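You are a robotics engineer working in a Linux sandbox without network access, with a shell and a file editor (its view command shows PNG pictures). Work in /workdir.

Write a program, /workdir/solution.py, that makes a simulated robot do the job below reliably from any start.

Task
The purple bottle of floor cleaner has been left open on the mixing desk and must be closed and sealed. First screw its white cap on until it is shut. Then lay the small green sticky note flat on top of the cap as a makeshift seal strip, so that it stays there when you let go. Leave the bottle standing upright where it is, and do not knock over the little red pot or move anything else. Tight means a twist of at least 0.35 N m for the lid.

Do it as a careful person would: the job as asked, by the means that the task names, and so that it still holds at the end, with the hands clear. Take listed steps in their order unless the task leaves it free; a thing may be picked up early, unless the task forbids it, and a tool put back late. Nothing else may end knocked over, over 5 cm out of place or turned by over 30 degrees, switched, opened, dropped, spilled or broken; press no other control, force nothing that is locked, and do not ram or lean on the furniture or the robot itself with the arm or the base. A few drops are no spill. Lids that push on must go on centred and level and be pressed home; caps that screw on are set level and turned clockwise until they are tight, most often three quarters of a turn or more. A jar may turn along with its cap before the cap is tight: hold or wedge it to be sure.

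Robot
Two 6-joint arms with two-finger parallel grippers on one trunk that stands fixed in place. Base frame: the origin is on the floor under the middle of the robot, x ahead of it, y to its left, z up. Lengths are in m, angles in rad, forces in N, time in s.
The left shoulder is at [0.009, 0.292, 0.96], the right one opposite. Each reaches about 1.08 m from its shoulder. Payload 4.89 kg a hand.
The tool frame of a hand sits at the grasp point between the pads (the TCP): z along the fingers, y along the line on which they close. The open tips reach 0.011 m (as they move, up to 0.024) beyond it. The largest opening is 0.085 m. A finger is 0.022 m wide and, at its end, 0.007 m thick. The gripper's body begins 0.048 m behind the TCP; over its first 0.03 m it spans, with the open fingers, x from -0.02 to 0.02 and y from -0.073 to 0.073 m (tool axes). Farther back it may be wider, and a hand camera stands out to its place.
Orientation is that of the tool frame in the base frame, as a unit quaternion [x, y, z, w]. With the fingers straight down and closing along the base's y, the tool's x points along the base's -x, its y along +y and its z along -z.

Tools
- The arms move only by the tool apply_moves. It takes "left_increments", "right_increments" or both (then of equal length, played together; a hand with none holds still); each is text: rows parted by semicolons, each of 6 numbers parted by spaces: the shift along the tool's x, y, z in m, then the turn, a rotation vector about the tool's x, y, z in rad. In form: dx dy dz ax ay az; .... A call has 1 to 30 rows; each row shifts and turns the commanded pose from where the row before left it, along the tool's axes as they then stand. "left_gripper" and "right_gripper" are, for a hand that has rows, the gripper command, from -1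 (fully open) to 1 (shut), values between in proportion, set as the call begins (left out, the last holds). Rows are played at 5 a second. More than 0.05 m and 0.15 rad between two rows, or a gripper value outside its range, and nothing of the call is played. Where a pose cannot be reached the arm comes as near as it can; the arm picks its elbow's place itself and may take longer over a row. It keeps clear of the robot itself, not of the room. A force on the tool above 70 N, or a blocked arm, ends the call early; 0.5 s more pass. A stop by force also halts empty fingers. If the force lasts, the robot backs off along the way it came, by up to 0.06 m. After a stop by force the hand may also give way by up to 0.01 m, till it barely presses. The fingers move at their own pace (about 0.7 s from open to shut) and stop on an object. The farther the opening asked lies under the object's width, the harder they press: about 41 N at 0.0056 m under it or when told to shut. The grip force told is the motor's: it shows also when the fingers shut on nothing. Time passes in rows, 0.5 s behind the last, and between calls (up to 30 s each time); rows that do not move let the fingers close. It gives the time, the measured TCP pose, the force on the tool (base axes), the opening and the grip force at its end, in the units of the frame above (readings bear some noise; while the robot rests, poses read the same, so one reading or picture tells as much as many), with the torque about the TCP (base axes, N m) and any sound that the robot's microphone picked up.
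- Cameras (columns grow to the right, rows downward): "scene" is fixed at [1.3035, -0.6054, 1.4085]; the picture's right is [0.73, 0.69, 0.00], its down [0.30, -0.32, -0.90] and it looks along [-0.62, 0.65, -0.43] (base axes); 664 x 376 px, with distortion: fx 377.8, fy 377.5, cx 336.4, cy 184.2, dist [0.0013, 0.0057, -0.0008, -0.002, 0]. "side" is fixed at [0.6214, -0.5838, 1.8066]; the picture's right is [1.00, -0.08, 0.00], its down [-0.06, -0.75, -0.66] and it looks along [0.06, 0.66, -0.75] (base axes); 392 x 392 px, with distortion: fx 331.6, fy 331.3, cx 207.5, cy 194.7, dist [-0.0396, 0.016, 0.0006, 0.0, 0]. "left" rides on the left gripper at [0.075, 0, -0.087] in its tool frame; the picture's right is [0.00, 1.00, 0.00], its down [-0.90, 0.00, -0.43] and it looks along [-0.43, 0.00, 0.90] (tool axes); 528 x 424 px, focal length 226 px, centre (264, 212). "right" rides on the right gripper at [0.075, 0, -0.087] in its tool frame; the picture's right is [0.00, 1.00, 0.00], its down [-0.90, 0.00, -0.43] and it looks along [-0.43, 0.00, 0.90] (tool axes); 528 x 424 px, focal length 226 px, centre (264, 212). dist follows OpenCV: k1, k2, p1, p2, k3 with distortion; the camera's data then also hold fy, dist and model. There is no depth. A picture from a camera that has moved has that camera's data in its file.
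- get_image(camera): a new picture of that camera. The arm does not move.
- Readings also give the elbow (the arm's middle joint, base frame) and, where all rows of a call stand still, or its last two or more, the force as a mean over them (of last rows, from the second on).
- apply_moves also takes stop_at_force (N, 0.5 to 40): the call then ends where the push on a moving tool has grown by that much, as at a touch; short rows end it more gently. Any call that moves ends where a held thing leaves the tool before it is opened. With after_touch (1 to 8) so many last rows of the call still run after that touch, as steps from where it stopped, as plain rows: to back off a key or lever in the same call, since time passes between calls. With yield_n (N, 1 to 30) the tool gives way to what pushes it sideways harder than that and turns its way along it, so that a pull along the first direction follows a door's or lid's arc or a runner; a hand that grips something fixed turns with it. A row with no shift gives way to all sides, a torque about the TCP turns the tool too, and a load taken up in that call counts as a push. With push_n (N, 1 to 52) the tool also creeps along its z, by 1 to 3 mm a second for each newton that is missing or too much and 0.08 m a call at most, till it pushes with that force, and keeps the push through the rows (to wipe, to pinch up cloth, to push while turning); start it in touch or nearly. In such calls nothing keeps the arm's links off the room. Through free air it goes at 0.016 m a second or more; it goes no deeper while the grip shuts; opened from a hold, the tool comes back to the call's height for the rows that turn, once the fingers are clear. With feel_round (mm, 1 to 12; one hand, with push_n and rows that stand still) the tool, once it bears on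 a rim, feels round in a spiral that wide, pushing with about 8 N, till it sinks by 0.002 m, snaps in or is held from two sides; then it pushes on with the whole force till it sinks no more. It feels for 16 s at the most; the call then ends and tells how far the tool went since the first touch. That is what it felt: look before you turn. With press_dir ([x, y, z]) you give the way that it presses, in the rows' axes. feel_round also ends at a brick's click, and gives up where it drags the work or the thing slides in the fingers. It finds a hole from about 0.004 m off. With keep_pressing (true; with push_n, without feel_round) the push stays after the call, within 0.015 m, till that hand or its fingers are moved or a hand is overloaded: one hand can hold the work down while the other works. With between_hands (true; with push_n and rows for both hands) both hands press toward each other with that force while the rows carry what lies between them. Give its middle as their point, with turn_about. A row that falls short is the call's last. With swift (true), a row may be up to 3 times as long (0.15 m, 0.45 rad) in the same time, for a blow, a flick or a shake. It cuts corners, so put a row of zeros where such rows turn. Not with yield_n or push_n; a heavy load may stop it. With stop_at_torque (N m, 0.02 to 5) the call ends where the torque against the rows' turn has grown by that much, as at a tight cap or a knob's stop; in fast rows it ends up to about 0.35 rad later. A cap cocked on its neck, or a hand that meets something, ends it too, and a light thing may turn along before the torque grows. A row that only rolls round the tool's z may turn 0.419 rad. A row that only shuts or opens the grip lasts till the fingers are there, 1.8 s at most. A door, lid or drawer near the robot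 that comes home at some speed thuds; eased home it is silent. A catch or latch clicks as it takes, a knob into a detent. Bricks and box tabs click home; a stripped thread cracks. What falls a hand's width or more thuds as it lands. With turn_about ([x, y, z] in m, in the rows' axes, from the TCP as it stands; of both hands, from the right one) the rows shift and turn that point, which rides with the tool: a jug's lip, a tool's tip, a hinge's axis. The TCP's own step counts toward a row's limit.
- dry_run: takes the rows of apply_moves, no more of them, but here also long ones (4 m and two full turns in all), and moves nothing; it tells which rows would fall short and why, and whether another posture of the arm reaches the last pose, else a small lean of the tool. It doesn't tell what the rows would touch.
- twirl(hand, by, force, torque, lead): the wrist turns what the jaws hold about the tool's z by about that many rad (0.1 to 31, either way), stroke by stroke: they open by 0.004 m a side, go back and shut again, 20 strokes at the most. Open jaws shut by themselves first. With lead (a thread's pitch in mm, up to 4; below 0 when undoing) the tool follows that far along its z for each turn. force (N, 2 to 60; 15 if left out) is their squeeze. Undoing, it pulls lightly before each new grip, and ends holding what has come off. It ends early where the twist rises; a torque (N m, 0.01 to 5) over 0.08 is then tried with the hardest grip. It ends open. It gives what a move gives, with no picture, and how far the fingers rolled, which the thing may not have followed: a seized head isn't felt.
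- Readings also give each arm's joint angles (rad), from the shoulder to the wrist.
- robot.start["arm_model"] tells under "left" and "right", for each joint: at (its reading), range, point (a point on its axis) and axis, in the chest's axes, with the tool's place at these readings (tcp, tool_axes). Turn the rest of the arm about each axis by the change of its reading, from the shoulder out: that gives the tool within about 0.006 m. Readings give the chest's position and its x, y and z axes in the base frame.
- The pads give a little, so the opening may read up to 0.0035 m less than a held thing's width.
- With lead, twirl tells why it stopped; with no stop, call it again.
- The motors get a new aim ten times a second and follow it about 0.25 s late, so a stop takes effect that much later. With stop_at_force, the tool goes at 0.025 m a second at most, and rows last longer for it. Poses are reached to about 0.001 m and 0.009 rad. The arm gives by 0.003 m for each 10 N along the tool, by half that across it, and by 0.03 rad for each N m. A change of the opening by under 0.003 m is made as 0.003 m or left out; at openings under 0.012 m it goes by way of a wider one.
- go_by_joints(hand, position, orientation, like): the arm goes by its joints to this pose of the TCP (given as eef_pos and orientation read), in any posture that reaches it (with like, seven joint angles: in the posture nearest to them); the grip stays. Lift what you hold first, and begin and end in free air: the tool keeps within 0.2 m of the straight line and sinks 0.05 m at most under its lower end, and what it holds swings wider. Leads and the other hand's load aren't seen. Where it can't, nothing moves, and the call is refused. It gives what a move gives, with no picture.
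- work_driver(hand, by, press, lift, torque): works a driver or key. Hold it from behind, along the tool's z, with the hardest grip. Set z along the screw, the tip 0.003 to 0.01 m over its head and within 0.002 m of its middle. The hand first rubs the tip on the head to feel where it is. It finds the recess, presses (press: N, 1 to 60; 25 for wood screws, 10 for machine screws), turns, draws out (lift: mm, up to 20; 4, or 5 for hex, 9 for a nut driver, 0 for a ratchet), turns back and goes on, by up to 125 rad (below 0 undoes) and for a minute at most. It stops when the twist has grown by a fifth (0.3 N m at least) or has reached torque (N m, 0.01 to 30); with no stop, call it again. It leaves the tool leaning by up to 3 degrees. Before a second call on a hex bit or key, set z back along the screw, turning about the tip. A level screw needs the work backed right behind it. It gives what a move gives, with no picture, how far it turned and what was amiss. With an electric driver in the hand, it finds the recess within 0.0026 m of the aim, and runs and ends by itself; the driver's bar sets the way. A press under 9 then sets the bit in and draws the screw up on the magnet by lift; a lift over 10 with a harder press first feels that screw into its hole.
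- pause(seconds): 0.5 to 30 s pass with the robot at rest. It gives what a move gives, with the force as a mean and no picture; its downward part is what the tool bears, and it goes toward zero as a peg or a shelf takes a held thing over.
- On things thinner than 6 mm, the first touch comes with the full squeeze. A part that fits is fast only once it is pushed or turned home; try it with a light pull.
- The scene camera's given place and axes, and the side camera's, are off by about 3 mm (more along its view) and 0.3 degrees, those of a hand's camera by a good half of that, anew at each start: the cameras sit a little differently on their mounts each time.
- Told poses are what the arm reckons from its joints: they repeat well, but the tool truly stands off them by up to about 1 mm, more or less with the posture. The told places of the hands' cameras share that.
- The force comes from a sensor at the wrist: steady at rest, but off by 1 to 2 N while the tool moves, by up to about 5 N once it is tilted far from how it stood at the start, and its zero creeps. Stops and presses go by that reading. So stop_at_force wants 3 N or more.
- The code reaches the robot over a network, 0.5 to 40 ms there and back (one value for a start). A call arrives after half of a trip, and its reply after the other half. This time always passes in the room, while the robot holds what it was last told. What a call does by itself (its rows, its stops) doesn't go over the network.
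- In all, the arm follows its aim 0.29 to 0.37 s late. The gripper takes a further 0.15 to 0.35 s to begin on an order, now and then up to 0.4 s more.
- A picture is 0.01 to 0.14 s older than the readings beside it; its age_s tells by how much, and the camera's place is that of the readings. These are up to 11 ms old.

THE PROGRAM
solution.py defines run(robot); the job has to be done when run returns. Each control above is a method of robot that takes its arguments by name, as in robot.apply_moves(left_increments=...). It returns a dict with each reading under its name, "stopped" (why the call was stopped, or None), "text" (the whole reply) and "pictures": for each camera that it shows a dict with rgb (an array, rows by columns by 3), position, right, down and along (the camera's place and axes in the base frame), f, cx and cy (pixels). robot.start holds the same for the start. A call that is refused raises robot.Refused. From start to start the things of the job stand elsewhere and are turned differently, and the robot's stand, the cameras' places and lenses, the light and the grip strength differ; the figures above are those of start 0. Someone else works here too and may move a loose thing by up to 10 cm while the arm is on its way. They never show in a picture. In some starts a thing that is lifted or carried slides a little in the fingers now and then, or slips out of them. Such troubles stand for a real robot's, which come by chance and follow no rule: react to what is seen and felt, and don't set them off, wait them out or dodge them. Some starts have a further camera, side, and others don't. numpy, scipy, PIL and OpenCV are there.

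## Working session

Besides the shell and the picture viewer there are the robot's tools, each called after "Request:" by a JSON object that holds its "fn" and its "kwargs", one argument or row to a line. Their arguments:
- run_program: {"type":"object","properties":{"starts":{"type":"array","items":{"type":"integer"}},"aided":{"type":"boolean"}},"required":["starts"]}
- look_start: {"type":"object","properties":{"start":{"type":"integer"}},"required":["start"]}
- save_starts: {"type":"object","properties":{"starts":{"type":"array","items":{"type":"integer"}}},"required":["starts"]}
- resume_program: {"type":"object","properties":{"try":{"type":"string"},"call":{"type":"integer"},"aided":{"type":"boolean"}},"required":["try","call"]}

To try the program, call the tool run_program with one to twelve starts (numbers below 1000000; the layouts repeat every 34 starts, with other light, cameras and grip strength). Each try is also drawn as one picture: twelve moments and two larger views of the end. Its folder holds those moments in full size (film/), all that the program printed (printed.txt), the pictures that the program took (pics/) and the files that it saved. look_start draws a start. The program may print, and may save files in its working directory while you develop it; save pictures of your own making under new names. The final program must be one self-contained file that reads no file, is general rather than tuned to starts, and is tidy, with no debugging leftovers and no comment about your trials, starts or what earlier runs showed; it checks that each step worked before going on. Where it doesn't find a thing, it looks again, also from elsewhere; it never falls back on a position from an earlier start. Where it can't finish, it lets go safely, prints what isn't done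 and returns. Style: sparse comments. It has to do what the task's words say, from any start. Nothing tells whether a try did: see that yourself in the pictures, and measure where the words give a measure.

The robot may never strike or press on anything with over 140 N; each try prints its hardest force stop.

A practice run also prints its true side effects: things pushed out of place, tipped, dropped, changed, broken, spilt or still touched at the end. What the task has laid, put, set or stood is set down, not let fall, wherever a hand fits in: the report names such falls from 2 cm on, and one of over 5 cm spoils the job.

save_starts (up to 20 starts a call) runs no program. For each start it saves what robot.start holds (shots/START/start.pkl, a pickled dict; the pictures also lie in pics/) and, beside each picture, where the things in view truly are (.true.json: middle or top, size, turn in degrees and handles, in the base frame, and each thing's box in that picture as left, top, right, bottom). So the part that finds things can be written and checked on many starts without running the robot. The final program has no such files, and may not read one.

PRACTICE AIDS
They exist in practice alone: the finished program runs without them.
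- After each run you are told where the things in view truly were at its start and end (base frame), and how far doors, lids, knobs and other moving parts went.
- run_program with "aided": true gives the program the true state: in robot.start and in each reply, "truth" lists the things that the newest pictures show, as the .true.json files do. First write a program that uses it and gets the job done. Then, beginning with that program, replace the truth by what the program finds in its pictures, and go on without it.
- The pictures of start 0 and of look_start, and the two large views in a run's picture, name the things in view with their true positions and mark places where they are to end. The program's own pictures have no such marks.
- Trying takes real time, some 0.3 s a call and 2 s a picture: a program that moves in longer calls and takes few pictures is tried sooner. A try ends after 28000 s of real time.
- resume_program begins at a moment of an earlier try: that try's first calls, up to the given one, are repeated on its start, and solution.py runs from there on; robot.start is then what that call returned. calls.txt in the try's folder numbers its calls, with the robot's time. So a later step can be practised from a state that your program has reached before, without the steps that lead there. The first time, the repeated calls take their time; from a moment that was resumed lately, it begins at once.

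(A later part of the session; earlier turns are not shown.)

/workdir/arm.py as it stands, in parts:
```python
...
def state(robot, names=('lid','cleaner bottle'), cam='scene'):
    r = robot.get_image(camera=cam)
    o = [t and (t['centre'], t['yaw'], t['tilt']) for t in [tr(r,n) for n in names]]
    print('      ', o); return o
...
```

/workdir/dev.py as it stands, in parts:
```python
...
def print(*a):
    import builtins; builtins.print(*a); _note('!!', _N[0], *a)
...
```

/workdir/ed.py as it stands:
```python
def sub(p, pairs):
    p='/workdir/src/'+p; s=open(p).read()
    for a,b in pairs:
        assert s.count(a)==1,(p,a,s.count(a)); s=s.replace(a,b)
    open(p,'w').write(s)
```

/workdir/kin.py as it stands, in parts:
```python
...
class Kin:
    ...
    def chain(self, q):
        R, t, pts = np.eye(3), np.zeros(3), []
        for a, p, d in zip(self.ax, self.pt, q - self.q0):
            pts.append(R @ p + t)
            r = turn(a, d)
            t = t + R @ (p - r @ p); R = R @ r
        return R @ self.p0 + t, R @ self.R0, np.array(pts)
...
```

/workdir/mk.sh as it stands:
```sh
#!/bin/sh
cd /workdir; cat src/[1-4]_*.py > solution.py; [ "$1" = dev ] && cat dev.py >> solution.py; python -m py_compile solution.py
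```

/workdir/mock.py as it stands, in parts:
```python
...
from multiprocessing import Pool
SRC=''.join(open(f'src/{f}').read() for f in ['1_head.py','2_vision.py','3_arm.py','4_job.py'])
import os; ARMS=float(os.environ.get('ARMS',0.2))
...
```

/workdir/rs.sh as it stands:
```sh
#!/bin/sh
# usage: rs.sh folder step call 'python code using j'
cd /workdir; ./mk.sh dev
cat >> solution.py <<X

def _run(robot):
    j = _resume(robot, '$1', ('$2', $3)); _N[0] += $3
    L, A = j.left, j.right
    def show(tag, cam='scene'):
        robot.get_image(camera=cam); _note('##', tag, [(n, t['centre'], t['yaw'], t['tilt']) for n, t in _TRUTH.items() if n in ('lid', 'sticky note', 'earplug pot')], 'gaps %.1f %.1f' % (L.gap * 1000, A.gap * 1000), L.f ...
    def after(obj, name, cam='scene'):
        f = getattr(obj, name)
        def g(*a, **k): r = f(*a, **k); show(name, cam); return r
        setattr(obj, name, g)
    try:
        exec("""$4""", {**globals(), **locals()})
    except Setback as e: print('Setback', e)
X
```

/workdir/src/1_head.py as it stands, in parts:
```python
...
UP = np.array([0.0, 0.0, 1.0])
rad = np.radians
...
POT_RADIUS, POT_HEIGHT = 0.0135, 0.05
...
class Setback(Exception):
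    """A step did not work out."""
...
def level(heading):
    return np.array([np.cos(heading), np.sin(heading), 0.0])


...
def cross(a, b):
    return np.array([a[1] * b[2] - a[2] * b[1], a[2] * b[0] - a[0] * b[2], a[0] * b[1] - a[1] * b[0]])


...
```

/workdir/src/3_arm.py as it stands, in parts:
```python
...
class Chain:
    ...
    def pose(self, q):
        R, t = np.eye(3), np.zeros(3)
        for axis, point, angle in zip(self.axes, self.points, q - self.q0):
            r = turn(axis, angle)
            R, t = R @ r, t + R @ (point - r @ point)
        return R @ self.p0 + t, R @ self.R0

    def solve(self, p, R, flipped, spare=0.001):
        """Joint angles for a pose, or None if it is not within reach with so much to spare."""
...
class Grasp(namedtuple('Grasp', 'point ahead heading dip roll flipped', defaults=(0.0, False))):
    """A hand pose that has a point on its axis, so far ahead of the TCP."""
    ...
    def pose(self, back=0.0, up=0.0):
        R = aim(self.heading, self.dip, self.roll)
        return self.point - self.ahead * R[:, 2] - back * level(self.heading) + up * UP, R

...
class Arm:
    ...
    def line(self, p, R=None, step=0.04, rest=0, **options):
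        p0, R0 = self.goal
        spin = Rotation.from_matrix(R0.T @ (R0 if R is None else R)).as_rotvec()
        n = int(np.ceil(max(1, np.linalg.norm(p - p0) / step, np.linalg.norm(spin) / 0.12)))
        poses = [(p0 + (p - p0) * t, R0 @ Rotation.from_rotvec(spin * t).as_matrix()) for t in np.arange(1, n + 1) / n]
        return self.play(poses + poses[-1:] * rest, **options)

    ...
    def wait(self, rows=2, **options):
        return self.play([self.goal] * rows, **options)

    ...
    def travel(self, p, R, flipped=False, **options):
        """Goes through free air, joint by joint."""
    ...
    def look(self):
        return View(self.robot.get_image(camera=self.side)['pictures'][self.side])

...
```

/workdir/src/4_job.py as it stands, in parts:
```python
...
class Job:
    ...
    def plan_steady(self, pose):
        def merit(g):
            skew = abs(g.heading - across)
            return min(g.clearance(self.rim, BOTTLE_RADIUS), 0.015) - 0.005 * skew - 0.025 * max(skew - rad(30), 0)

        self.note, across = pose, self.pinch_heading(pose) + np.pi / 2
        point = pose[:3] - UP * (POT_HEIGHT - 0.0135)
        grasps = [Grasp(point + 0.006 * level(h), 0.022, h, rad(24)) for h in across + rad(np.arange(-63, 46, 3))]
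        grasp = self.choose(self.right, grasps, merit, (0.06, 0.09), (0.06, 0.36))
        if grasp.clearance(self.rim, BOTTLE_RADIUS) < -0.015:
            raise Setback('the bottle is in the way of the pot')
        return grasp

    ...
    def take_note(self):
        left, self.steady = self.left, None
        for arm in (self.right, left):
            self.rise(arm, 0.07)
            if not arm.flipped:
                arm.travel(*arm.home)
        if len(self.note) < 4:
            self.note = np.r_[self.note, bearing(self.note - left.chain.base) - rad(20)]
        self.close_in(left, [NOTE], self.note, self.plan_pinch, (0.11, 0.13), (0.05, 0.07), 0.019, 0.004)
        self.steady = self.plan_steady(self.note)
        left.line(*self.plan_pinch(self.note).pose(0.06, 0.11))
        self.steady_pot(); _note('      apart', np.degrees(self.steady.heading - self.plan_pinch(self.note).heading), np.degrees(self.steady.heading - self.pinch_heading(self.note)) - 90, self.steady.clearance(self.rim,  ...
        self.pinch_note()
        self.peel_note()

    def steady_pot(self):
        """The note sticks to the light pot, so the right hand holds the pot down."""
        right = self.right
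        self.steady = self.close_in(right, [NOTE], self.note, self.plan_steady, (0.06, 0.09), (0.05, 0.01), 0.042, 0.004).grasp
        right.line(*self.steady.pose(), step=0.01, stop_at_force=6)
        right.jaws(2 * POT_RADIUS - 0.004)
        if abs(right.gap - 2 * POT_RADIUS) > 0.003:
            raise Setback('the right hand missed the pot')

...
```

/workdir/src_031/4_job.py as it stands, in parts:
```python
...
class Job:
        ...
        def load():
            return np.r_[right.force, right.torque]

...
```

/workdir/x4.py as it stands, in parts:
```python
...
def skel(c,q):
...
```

Request:
{"fn": "resume_program", "kwargs": {
  "try": "040_start74",
  "call": 147,
  "aided": true
}}

```text
start 74: the program ran to its end; ended at 263 s after 19 calls; force stops 0; side effects: desk is still touched; picture: runs/044_start74/film.png
truly, at the start (base frame, m): cleaner bottle middle [0.689, 0.031, 0.968], turned 127.0 degrees; sticky note middle [0.735, 0.113, 0.894], turned -45.0 degrees; lid middle [0.962, -0.141, 0.853], turned -45.0 degrees
truly, at the end (base frame, m): cleaner bottle middle [0.685, 0.03, 0.968], turned 131.0 degrees; sticky note middle [0.735, 0.113, 0.894], turned -45.0 degrees; lid middle [0.685, 0.03, 1.084], turned 53.0 degrees; earplug pot middle [0.735, 0.113, 0.869], turned -45.0 degrees; desk mat middle [0.633, 0.261, 0.842], turned -45.0 degrees; reverb fader middle [0.834, 0.318, 0.956], slid to 0.025 (shut 0.0, open 0.085); backing fader middle [0.82, 0.343, 0.961], slid to 0.0352 (shut 0.0, open 0.085); vocal fader middle [0.805, 0.367, 0.965], slid to 0.042 (shut 0.0, open 0.085); master fader middle [0.863, 0.308, 0.965], slid to 0.042 (shut 0.0, open 0.085); pad fader middle [0.783, 0.384, 0.962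], slid to 0.0378 (shut 0.0, open 0.085); controller rewind button middle [0.886, 0.275, 0.956], slid to -0.0 (shut 0.0, open 0.003); keys fader middle [0.76, 0.399, 0.959], slid to 0.0318 (shut 0.0, open 0.085); controller stop button middle [0.905, 0.255, 0.956], slid to -0.0 (shut 0.0, open 0.003); guitar fader middle [0.742, 0.42, 0.96], slid to 0.0335 (shut 0.0, open 0.085); computer keyboard middle [0.572, 0.293, 0.851], turned -45.0 degrees; controller play button middle [0.925, 0.235, 0.956], slid to -0.0 (shut 0.0, open 0.003)
truly, parts that move: reverb fader slides from 0 (shut) to 85 (open) mm: 25 at the start, 25 to 25 on the way, 25 at the end; backing fader slides from 0 (shut) to 85 (open) mm: 35.2 at the start, 35.2 to 35.2 on the way, 35.2 at the end; vocal fader slides from 0 (shut) to 85 (open) mm: 42 at the start, 42 to 42 on the way, 42 at the end; master fader slides from 0 (shut) to 85 (open) mm: 42 at the start, 42 to 42 on the way, 42 at the end; pad fader slides from 0 (shut) to 85 (open) mm: 37.8 at the start, 37.8 to 37.8 on the way, 37.8 at the end; keys fader slides from 0 (shut) to 85 (open) mm: 31.8 at the start, 31.8 to 31.8 on the way, 31.8 at the end; controller rewind button slides from 0 (shut) to 3 (open) mm: -0 at the start, -0 to -0 on the way, -0 at the end; controller stop button slides from 0 (shut) to 3 (open) mm: -0 at the start, -0 to -0 on the way, -0 at the end
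Setback the right hand stopped in row 6 (right hand): the force on the tool changed by as much as was asked; the commanded pose now lies on the row's line, as far along as the tool got
```

```bash
cd /workdir && cut -c1-250 runs/044_start74/dev.txt
```

```text
> take_note c148 t223 Lgap 85.3 Rgap 60.1 FL [-2.3 -0.6 -2.1] FR [ 0.  -0.1 -1.8]
   0 c156 note1 q1.00 err [-5.2 -1.7  1.9] tilt 0 yaw 0
   1 c158 note2 q1.00 err [-3.9 -1.2  0.5] tilt 0 yaw 0
> steady_pot c159 t246 Lgap 18.9 Rgap 60.1 FL [-1.9  1.2 -1.4] FR [0.4 0.3 0. ]
   2 c163 note1 q1.00 err [-1.7  1.7  1.8] tilt 0 yaw -0
   3 c165 note2 q1.00 err [-1.2  1.6  0.6] tilt 0 yaw -0
      stop 166 stopped in row 6 (right hand): the force on the tool changed by as much as was asked; the 
!! 166 Setback the right hand stopped in row 6 (right hand): the force on the tool changed by as much as was asked; the commanded pose now lies on the row's line, as far along as the tool got
```

View /workdir/runs/044_start74/film.png

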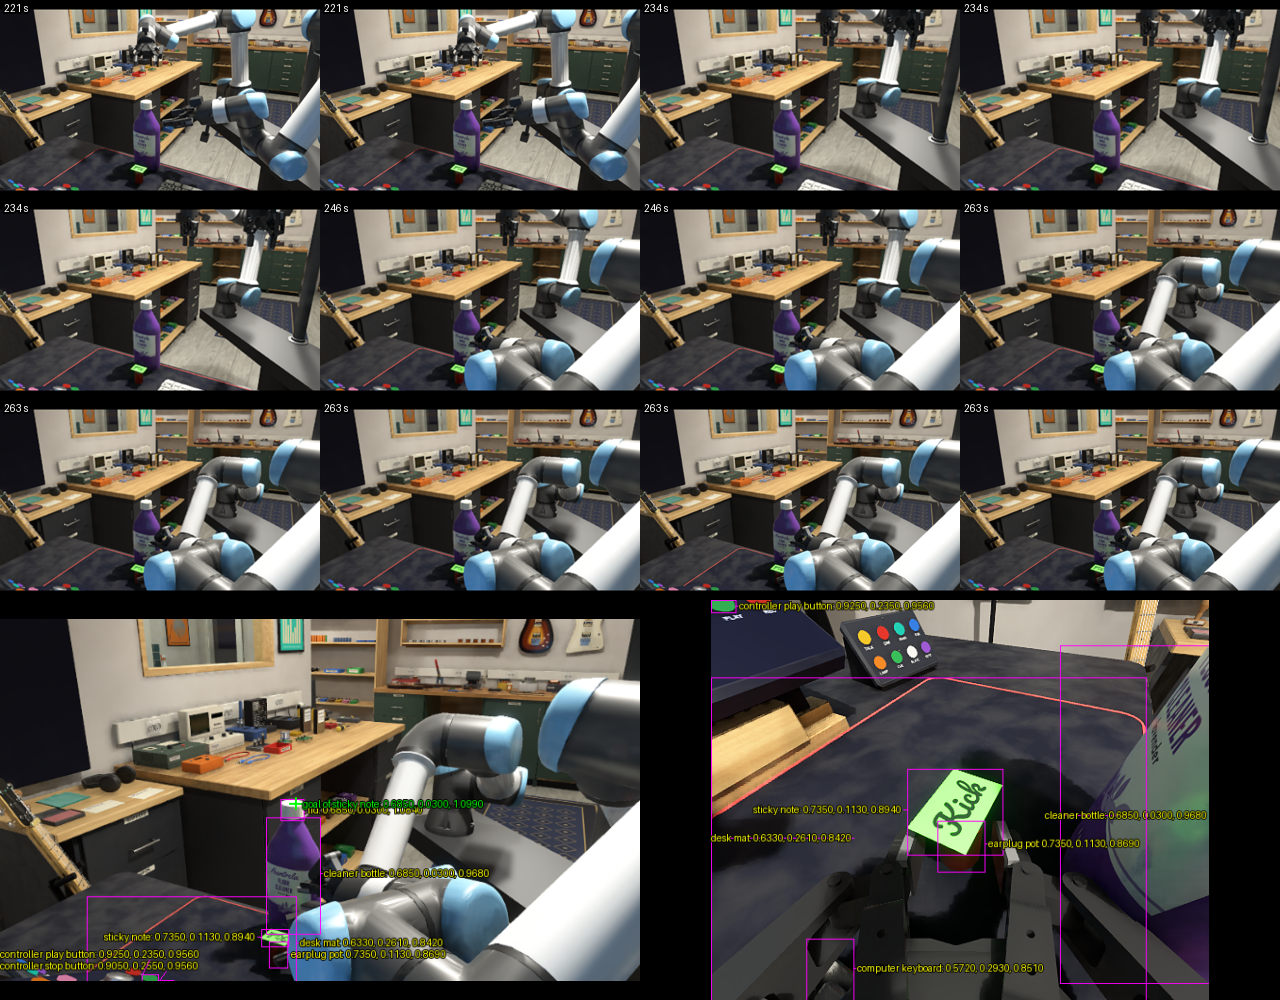

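```bash
cd /workdir && cat > x6.py <<'E'
from x4 import *
import x4
class Rb: start=pickle.load(open('runs/040_start74/state.pkl','rb'))['start']
A=Arm(Rb,'right'); n=np.array([.735,.113,.894]); point=n-UP*(POT_HEIGHT-0.0135)
for fl in (False,True):
 for h in (45,15,0,-18):
  for dip in (24,32):
    g=Grasp(point+0.006*level(rad(h)),0.022,rad(h),rad(dip),0,fl); q=A.chain.solve(*g.pose(),fl)
    print(fl,h,dip,None if q is None else (q,skel(A.chain,q)[[47,59,71]].tolist().__repr__()[:0],np.round(skel(A.chain,q)[[35,47,59,-1]],3).tolist()))
E
python x6.py
```

```text
False 45 24 (array([0.409, 0.971, 1.579, 3.674, 1.229, 2.982]), '', [[0.58, -0.187, 0.875], [0.58, -0.187, 0.875], [0.529, -0.071, 0.875], [0.569, -0.053, 0.965]])
False 45 32 (array([0.419, 0.902, 1.578, 3.461, 1.262, 2.941]), '', [[0.582, -0.18, 0.914], [0.582, -0.18, 0.914], [0.53, -0.064, 0.914], [0.581, -0.041, 0.998]])
False 15 24 (array([ 0.604,  1.005,  1.493,  3.627,  1.883, -2.998]), '', [[0.545, -0.077, 0.875], [0.545, -0.077, 0.875], [0.473, 0.028, 0.875], [0.508, 0.052, 0.965]])
False 15 32 (array([ 0.595,  0.936,  1.499,  3.421,  1.852, -2.96 ]), '', [[0.55, -0.079, 0.914], [0.55, -0.08, 0.914], [0.479, 0.026, 0.914], [0.525, 0.057, 0.998]])
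False 0 24 (array([ 0.686,  1.049,  1.369,  3.467,  2.188, -2.82 ]), '', [[0.542, -0.017, 0.878], [0.542, -0.017, 0.878], [0.461, 0.081, 0.878], [0.5, 0.113, 0.965]])
False 0 32 (array([ 0.67 ,  0.975,  1.389,  3.262,  2.125, -2.744]), '', [[0.547, -0.025, 0.919], [0.547, -0.025, 0.919], [0.468, 0.074, 0.919], [0.517, 0.113, 0.997]])
False -18 24 (array([ 0.752,  1.109,  1.18 ,  3.116,  2.498, -2.507]), '', [[0.549, 0.047, 0.891], [0.549, 0.047, 0.891], [0.462, 0.139, 0.891], [0.511, 0.186, 0.965]])
False -18 32 (array([ 0.732,  1.03 ,  1.213,  2.918,  2.395, -2.4  ]), '', [[0.555, 0.034, 0.935], [0.555, 0.034, 0.935], [0.47, 0.128, 0.935], [0.528, 0.18, 0.997]])
True 45 24 (array([ 0.409,  0.83 ,  1.251,  0.064, -1.228, -0.159]), '', [[0.659, -0.153, 1.055], [0.659, -0.153, 1.055], [0.608, -0.036, 1.055], [0.569, -0.053, 0.965]])
True 45 32 (array([ 0.419,  0.87 ,  1.103, -0.187, -1.262, -0.201]), '', [[0.683, -0.135, 1.081], [0.683, -0.135, 1.081], [0.632, -0.019, 1.081], [0.581, -0.041, 0.997]])
True 15 24 (array([ 0.604,  0.883,  1.149,  0.02 , -1.883,  0.144]), '', [[0.615, -0.028, 1.055], [0.615, -0.028, 1.055], [0.543, 0.076, 1.055], [0.508, 0.052, 0.965]])
True 15 32 (array([ 0.595,  0.924,  1.   , -0.232, -1.852,  0.182]), '', [[0.641, -0.018, 1.081], [0.641, -0.018, 1.081], [0.57, 0.087, 1.081], [0.525, 0.056, 0.997]])
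True 0 24 (array([ 0.686,  1.009,  0.913, -0.171, -2.188,  0.321]), '', [[0.619, 0.046, 1.052], [0.619, 0.046, 1.052], [0.538, 0.145, 1.052], [0.5, 0.113, 0.965]])
True 0 32 (array([ 0.67 ,  1.059,  0.75 , -0.435, -2.125,  0.397]), '', [[0.645, 0.052, 1.076], [0.645, 0.052, 1.076], [0.566, 0.152, 1.076], [0.517, 0.113, 0.997]])
True -18 24 (array([ 0.752,  1.405,  0.145, -0.765, -2.498,  0.635]), '', [[0.648, 0.139, 1.038], [0.648, 0.139, 1.038], [0.561, 0.232, 1.038], [0.511, 0.186, 0.965]])
True -18 32 None
```

```bash
cd /workdir && python - <<'E'
from ed import sub
sub('4_job.py',[
('''        grasps = [Grasp(point + 0.006 * level(h), 0.022, h, rad(24)) for h in across + rad(np.arange(-63, 46, 3))]
''','''        # Turned far to the right, the wrist hangs over the desk and has to be higher.
        grasps = [Grasp(point + 0.006 * level(across + rad(skew)), 0.022, across + rad(skew),
                        rad(np.interp(skew, [-60, -36], [28, 24]))) for skew in range(-63, 46, 3)]
'''),
("(0.05, 0.07), 0.019, 0.004)","(0.05, 0.07), 0.017, 0.004)"),
])
E
./rs.sh 040_start74 take_note 147 '
after(j, "steady_pot", "left"); after(j, "pinch_note", "left"); after(j, "peel_note", "left")
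j.move_note(); j.attempt(j.leave_note)
'
```

```text
(no output)
```

Request:
{"fn": "resume_program", "kwargs": {
  "try": "040_start74",
  "call": 147,
  "aided": true
}}

```text
start 74: the program ran to its end; ended at 263 s after 19 calls; force stops 0; side effects: floor cleaner is still touched; picture: runs/045_start74/film.png
truly, at the start (base frame, m): cleaner bottle middle [0.689, 0.031, 0.968], turned 127.0 degrees; sticky note middle [0.735, 0.113, 0.894], turned -45.0 degrees; lid middle [0.962, -0.141, 0.853], turned -45.0 degrees
truly, at the end (base frame, m): cleaner bottle middle [0.685, 0.03, 0.968], turned 131.0 degrees; sticky note middle [0.735, 0.113, 0.894], turned -45.0 degrees; lid middle [0.685, 0.03, 1.084], turned 52.0 degrees; earplug pot middle [0.735, 0.113, 0.869], turned -45.0 degrees; desk mat middle [0.633, 0.261, 0.842], turned -45.0 degrees; reverb fader middle [0.834, 0.318, 0.956], slid to 0.025 (shut 0.0, open 0.085); backing fader middle [0.82, 0.343, 0.961], slid to 0.0352 (shut 0.0, open 0.085); vocal fader middle [0.805, 0.367, 0.965], slid to 0.042 (shut 0.0, open 0.085); master fader middle [0.863, 0.308, 0.965], slid to 0.042 (shut 0.0, open 0.085); pad fader middle [0.783, 0.384, 0.962], slid to 0.0378 (shut 0.0, open 0.085); controller rewind button middle [0.886, 0.275, 0.956], slid to -0.0 (shut 0.0, open 0.003); keys fader middle [0.76, 0.399, 0.959], slid to 0.0318 (shut 0.0, open 0.085); controller stop button middle [0.905, 0.255, 0.956], slid to -0.0 (shut 0.0, open 0.003); guitar fader middle [0.742, 0.42, 0.96], slid to 0.0335 (shut 0.0, open 0.085); computer keyboard middle [0.572, 0.293, 0.851], turned -45.0 degrees; controller play button middle [0.925, 0.235, 0.956], slid to -0.0 (shut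 0.0, open 0.003)
truly, parts that move: reverb fader slides from 0 (shut) to 85 (open) mm: 25 at the start, 25 to 25 on the way, 25 at the end; backing fader slides from 0 (shut) to 85 (open) mm: 35.2 at the start, 35.2 to 35.2 on the way, 35.2 at the end; vocal fader slides from 0 (shut) to 85 (open) mm: 42 at the start, 42 to 42 on the way, 42 at the end; master fader slides from 0 (shut) to 85 (open) mm: 42 at the start, 42 to 42 on the way, 42 at the end; pad fader slides from 0 (shut) to 85 (open) mm: 37.8 at the start, 37.8 to 37.8 on the way, 37.8 at the end; keys fader slides from 0 (shut) to 85 (open) mm: 31.8 at the start, 31.8 to 31.8 on the way, 31.8 at the end; controller rewind button slides from 0 (shut) to 3 (open) mm: -0 at the start, -0 to -0 on the way, -0 at the end; controller stop button slides from 0 (shut) to 3 (open) mm: -0 at the start, -0 to -0 on the way, -0 at the end
Setback the right hand stopped in row 6 (right hand): the force on the tool changed by as much as was asked; the commanded pose now lies on the row's line, as far along as the tool got
```

```bash
cd /workdir && cut -c1-250 runs/045_start74/dev.txt
```

```text
> take_note c148 t223 Lgap 85.3 Rgap 60.1 FL [-2.3 -0.6 -2.1] FR [ 0.  -0.1 -1.8]
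   0 c156 note1 q1.00 err [-5.2 -1.8  2. ] tilt 0 yaw 0
   1 c158 note2 q1.00 err [-3.5 -1.2  0.4] tilt 0 yaw 0
> steady_pot c159 t246 Lgap 16.7 Rgap 60.1 FL [-1.9  0.6 -1.2] FR [ 0.3 -0.5 -0.1]
   2 c163 note1 q1.00 err [-2.   1.8  1.7] tilt 0 yaw -0
   3 c165 note2 q1.00 err [-1.6  1.9  0.9] tilt 0 yaw -0
      stop 166 stopped in row 6 (right hand): the force on the tool changed by as much as was asked; the 
!! 166 Setback the right hand stopped in row 6 (right hand): the force on the tool changed by as much as was asked; the commanded pose now lies on the row's line, as far along as the tool got
```

```bash
cd /workdir && cat > exp.txt <<'E'
L.travel(*L.home); A.travel(*A.home)
n = np.array([.735,.113,.894]); point = n - UP * (POT_HEIGHT - 0.0135)
for h, dip, gap in ((-18, 28, 0.042), (-18, 28, 0.034), (-21, 28, 0.038), (-24, 28, 0.038), (-18, 24, 0.034)):
    g = Grasp(point + 0.006 * level(rad(h)), 0.022, rad(h), rad(dip))
    if A.p[2] > 1.1: A.travel(*g.pose(0.06, 0.36), gap=gap); A.line(*g.pose(0.06, 0.09))
    A.line(*g.pose(0.05, 0.01), gap=gap, rest=3); F = A.force; u = level(g.heading); M = np.array([u, cross(UP, u), UP])
    ok = A.line(*g.pose(), step=0.005, stop_at_force=4, may_stop=True, rest=2); A.wait(2)
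    print(h, dip, gap, ok, (M @ (A.p - g.pose()[0]) * 1000).round(1), (M @ (A.force - F)).round(1)); A.look()
    A.line(*g.pose(0.05, 0.01))
E
./rs.sh 040_start74 take_note 147 "$(cat exp.txt)"
```

```text
(no output)
```

Request:
{"fn": "resume_program", "kwargs": {
  "try": "040_start74",
  "call": 147
}}

```text
start 74: the program ran to its end; ended at 241 s after 6 calls; force stops 0; side effects: none; picture: runs/046_start74/film.png
truly, at the start (base frame, m): cleaner bottle middle [0.689, 0.031, 0.968], turned 127.0 degrees; sticky note middle [0.735, 0.113, 0.894], turned -45.0 degrees; lid middle [0.962, -0.141, 0.853], turned -45.0 degrees
truly, at the end (base frame, m): cleaner bottle middle [0.685, 0.031, 0.968], turned 131.0 degrees; sticky note middle [0.735, 0.113, 0.894], turned -45.0 degrees; lid middle [0.685, 0.031, 1.084], turned 52.0 degrees; earplug pot middle [0.735, 0.113, 0.869], turned -45.0 degrees; reverb fader middle [0.834, 0.318, 0.956], slid to 0.025 (shut 0.0, open 0.085); master fader middle [0.863, 0.308, 0.965], slid to 0.042 (shut 0.0, open 0.085); controller rewind button middle [0.886, 0.275, 0.956], slid to -0.0 (shut 0.0, open 0.003); backing fader middle [0.82, 0.343, 0.961], slid to 0.0352 (shut 0.0, open 0.085); controller stop button middle [0.905, 0.255, 0.956], slid to -0.0 (shut 0.0, open 0.003); vocal fader middle [0.805, 0.367, 0.965], slid to 0.042 (shut 0.0, open 0.085); controller play button middle [0.925, 0.235, 0.956], slid to -0.0 (shut 0.0, open 0.003); pad fader middle [0.783, 0.384, 0.962], slid to 0.0378 (shut 0.0, open 0.085); controller record button middle [0.945, 0.215, 0.956], slid to -0.0 (shut 0.0, open 0.003); jog wheel middle [0.955, 0.269, 0.986], turned to 0.0 degrees (shut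 0.0, open 270.0); keys fader middle [0.76, 0.399, 0.959], slid to 0.0318 (shut 0.0, open 0.085); master mute button middle [0.913, 0.359, 1.003], slid to -0.0 (shut 0.0, open 0.003)
truly, parts that move: reverb fader slides from 0 (shut) to 85 (open) mm: 25 at the start, 25 to 25 on the way, 25 at the end; backing fader slides from 0 (shut) to 85 (open) mm: 35.2 at the start, 35.2 to 35.2 on the way, 35.2 at the end; vocal fader slides from 0 (shut) to 85 (open) mm: 42 at the start, 42 to 42 on the way, 42 at the end; master fader slides from 0 (shut) to 85 (open) mm: 42 at the start, 42 to 42 on the way, 42 at the end; pad fader slides from 0 (shut) to 85 (open) mm: 37.8 at the start, 37.8 to 37.8 on the way, 37.8 at the end; keys fader slides from 0 (shut) to 85 (open) mm: 31.8 at the start, 31.8 to 31.8 on the way, 31.8 at the end; controller rewind button slides from 0 (shut) to 3 (open) mm: -0 at the start, -0 to -0 on the way, -0 at the end; controller stop button slides from 0 (shut) to 3 (open) mm: -0 at the start, -0 to -0 on the way, -0 at the end
Setback the right hand fell short of its place
```

```bash
cd /workdir && cat > exp.txt <<'E'
def exp():
  n = np.array([.735,.113,.894]); point = n - UP * (POT_HEIGHT - 0.0135)
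  for h, dip, gap in ((-18, 28, 0.042), (-18, 28, 0.034), (-21, 28, 0.038), (-24, 28, 0.038), (-18, 24, 0.034)):
    g = Grasp(point + 0.006 * level(rad(h)), 0.022, rad(h), rad(dip))
    if A.p[2] > 1.1: A.travel(*g.pose(0.06, 0.36), gap=gap); A.line(*g.pose(0.06, 0.09))
    A.line(*g.pose(0.05, 0.01), gap=gap, rest=3); F = A.force; u = level(g.heading); M = np.array([u, cross(UP, u), UP])
    ok = A.line(*g.pose(), step=0.005, stop_at_force=4, may_stop=True, rest=2); A.wait(2)
    print(h, dip, gap, ok, (M @ (A.p - g.pose()[0]) * 1000).round(1), (M @ (A.force - F)).round(1)); A.look()
    A.line(*g.pose(0.05, 0.01))
  raise Setback("end")
j.steady_pot = exp; j.take_note()
E
./rs.sh 040_start74 take_note 147 "$(sed "s/\"end\"/'end'/" exp.txt)"
```

```text
(no output)
```

Request:
{"fn": "resume_program", "kwargs": {
  "try": "040_start74",
  "call": 147
}}

```text
start 74: the program ran to its end; ended at 290 s after 40 calls; force stops 0; side effects: none; picture: runs/047_start74/film.png
truly, at the start (base frame, m): cleaner bottle middle [0.689, 0.031, 0.968], turned 127.0 degrees; sticky note middle [0.735, 0.113, 0.894], turned -45.0 degrees; lid middle [0.962, -0.141, 0.853], turned -45.0 degrees
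truly, at the end (base frame, m): cleaner bottle middle [0.686, 0.03, 0.968], turned 131.0 degrees; sticky note middle [0.735, 0.113, 0.894], turned -45.0 degrees; lid middle [0.686, 0.03, 1.084], turned 52.0 degrees; earplug pot middle [0.735, 0.113, 0.869], turned -45.0 degrees; desk mat middle [0.633, 0.261, 0.842], turned -45.0 degrees; reverb fader middle [0.834, 0.318, 0.956], slid to 0.025 (shut 0.0, open 0.085); backing fader middle [0.82, 0.343, 0.961], slid to 0.0352 (shut 0.0, open 0.085); computer keyboard middle [0.572, 0.293, 0.851], turned -45.0 degrees; vocal fader middle [0.805, 0.367, 0.965], slid to 0.042 (shut 0.0, open 0.085); master fader middle [0.863, 0.308, 0.965], slid to 0.042 (shut 0.0, open 0.085); pad fader middle [0.783, 0.384, 0.962], slid to 0.0378 (shut 0.0, open 0.085); controller rewind button middle [0.886, 0.275, 0.956], slid to -0.0 (shut 0.0, open 0.003); keys fader middle [0.76, 0.399, 0.959], slid to 0.0318 (shut 0.0, open 0.085); controller stop button middle [0.905, 0.255, 0.956], slid to -0.0 (shut 0.0, open 0.003); guitar fader middle [0.742, 0.42, 0.96], slid to 0.0335 (shut 0.0, open 0.085); controller play button middle [0.925, 0.235, 0.956], slid to -0.0 (shut 0.0, open 0.003)
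truly, parts that move: reverb fader slides from 0 (shut) to 85 (open) mm: 25 at the start, 25 to 25 on the way, 25 at the end; backing fader slides from 0 (shut) to 85 (open) mm: 35.2 at the start, 35.2 to 35.2 on the way, 35.2 at the end; vocal fader slides from 0 (shut) to 85 (open) mm: 42 at the start, 42 to 42 on the way, 42 at the end; master fader slides from 0 (shut) to 85 (open) mm: 42 at the start, 42 to 42 on the way, 42 at the end; pad fader slides from 0 (shut) to 85 (open) mm: 37.8 at the start, 37.8 to 37.8 on the way, 37.8 at the end; keys fader slides from 0 (shut) to 85 (open) mm: 31.8 at the start, 31.8 to 31.8 on the way, 31.8 at the end; controller rewind button slides from 0 (shut) to 3 (open) mm: -0 at the start, -0 to -0 on the way, -0 at the end; controller stop button slides from 0 (shut) to 3 (open) mm: -0 at the start, -0 to -0 on the way, -0 at the end
-18 28 0.042 False [-10.6  -0.4   1.3] [-0.2 -0.  -0.2]
-18 28 0.034 False [-2.7  0.2 -0.1] [-0.8  1.4  0.4]
-21 28 0.038 True [-0.5 -0.8 -0.2] [-0.9  0.4  0. ]
-24 28 0.038 True [-1.4 -0.3  0.1] [-0.5  0.3  0.2]
-18 24 0.034 True [-6.1  0.4  2.7] [-0.1 -0.5 -0.6]
Setback end
```

```bash
cd /workdir && python - <<'E'
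from ed import sub
sub('4_job.py',[
('''        grasps = [Grasp(point + 0.006 * level(across + rad(skew)), 0.022, across + rad(skew),
                        rad(np.interp(skew, [-60, -36], [28, 24]))) for skew in range(-63, 46, 3)]
''','''        grasps = [Grasp(point + 0.004 * level(across + rad(skew)), 0.022, across + rad(skew),
                        rad(np.interp(skew, [-60, -36], [28, 24]))) for skew in range(-66, 46, 3)]
'''),
("(0.05, 0.01), 0.042, 0.004)","(0.05, 0.01), 0.039, 0.004)"),
])
E
./rs.sh 040_start74 take_note 147 '
after(j, "steady_pot", "left"); after(j, "pinch_note", "left"); after(j, "peel_note", "left")
j.move_note(); j.attempt(j.leave_note)
'
```

```text
(no output)
```

Request:
{"fn": "resume_program", "kwargs": {
  "try": "040_start74",
  "call": 147,
  "aided": true
}}

```text
start 74: the program ran to its end; ended at 255 s after 15 calls; force stops 0; side effects: none; picture: runs/048_start74/film.png
truly, at the start (base frame, m): cleaner bottle middle [0.689, 0.031, 0.968], turned 127.0 degrees; sticky note middle [0.735, 0.113, 0.894], turned -45.0 degrees; lid middle [0.962, -0.141, 0.853], turned -45.0 degrees
truly, at the end (base frame, m): cleaner bottle middle [0.685, 0.031, 0.968], turned 131.0 degrees; sticky note middle [0.735, 0.113, 0.894], turned -45.0 degrees; lid middle [0.685, 0.031, 1.084], turned 52.0 degrees; reverb fader middle [0.834, 0.318, 0.956], slid to 0.025 (shut 0.0, open 0.085); earplug pot middle [0.735, 0.113, 0.869], turned -45.0 degrees; backing fader middle [0.82, 0.343, 0.961], slid to 0.0352 (shut 0.0, open 0.085); vocal fader middle [0.805, 0.367, 0.965], slid to 0.042 (shut 0.0, open 0.085); master fader middle [0.863, 0.308, 0.965], slid to 0.042 (shut 0.0, open 0.085); desk mat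 middle [0.633, 0.261, 0.842], turned -45.0 degrees; pad fader middle [0.783, 0.384, 0.962], slid to 0.0378 (shut 0.0, open 0.085); controller rewind button middle [0.886, 0.275, 0.956], slid to -0.0 (shut 0.0, open 0.003); keys fader middle [0.76, 0.399, 0.959], slid to 0.0318 (shut 0.0, open 0.085); controller stop button middle [0.905, 0.255, 0.956], slid to -0.0 (shut 0.0, open 0.003); guitar fader middle [0.742, 0.42, 0.96], slid to 0.0335 (shut 0.0, open 0.085); computer keyboard middle [0.572, 0.293, 0.851], turned -45.0 degrees; controller play button middle [0.925, 0.235, 0.956], slid to -0.0 (shut 0.0, open 0.003)
truly, parts that move: reverb fader slides from 0 (shut) to 85 (open) mm: 25 at the start, 25 to 25 on the way, 25 at the end; backing fader slides from 0 (shut) to 85 (open) mm: 35.2 at the start, 35.2 to 35.2 on the way, 35.2 at the end; vocal fader slides from 0 (shut) to 85 (open) mm: 42 at the start, 42 to 42 on the way, 42 at the end; master fader slides from 0 (shut) to 85 (open) mm: 42 at the start, 42 to 42 on the way, 42 at the end; pad fader slides from 0 (shut) to 85 (open) mm: 37.8 at the start, 37.8 to 37.8 on the way, 37.8 at the end; keys fader slides from 0 (shut) to 85 (open) mm: 31.8 at the start, 31.8 to 31.8 on the way, 31.8 at the end; controller rewind button slides from 0 (shut) to 3 (open) mm: -0 at the start, -0 to -0 on the way, -0 at the end; controller stop button slides from 0 (shut) to 3 (open) mm: -0 at the start, -0 to -0 on the way, -0 at the end
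Setback the right hand fell short of its place
```

```bash
cd /workdir && tail -n +5 runs/048_start74/dev.txt | cut -c1-250
```

```text
!! 162 Setback the right hand fell short of its place
```

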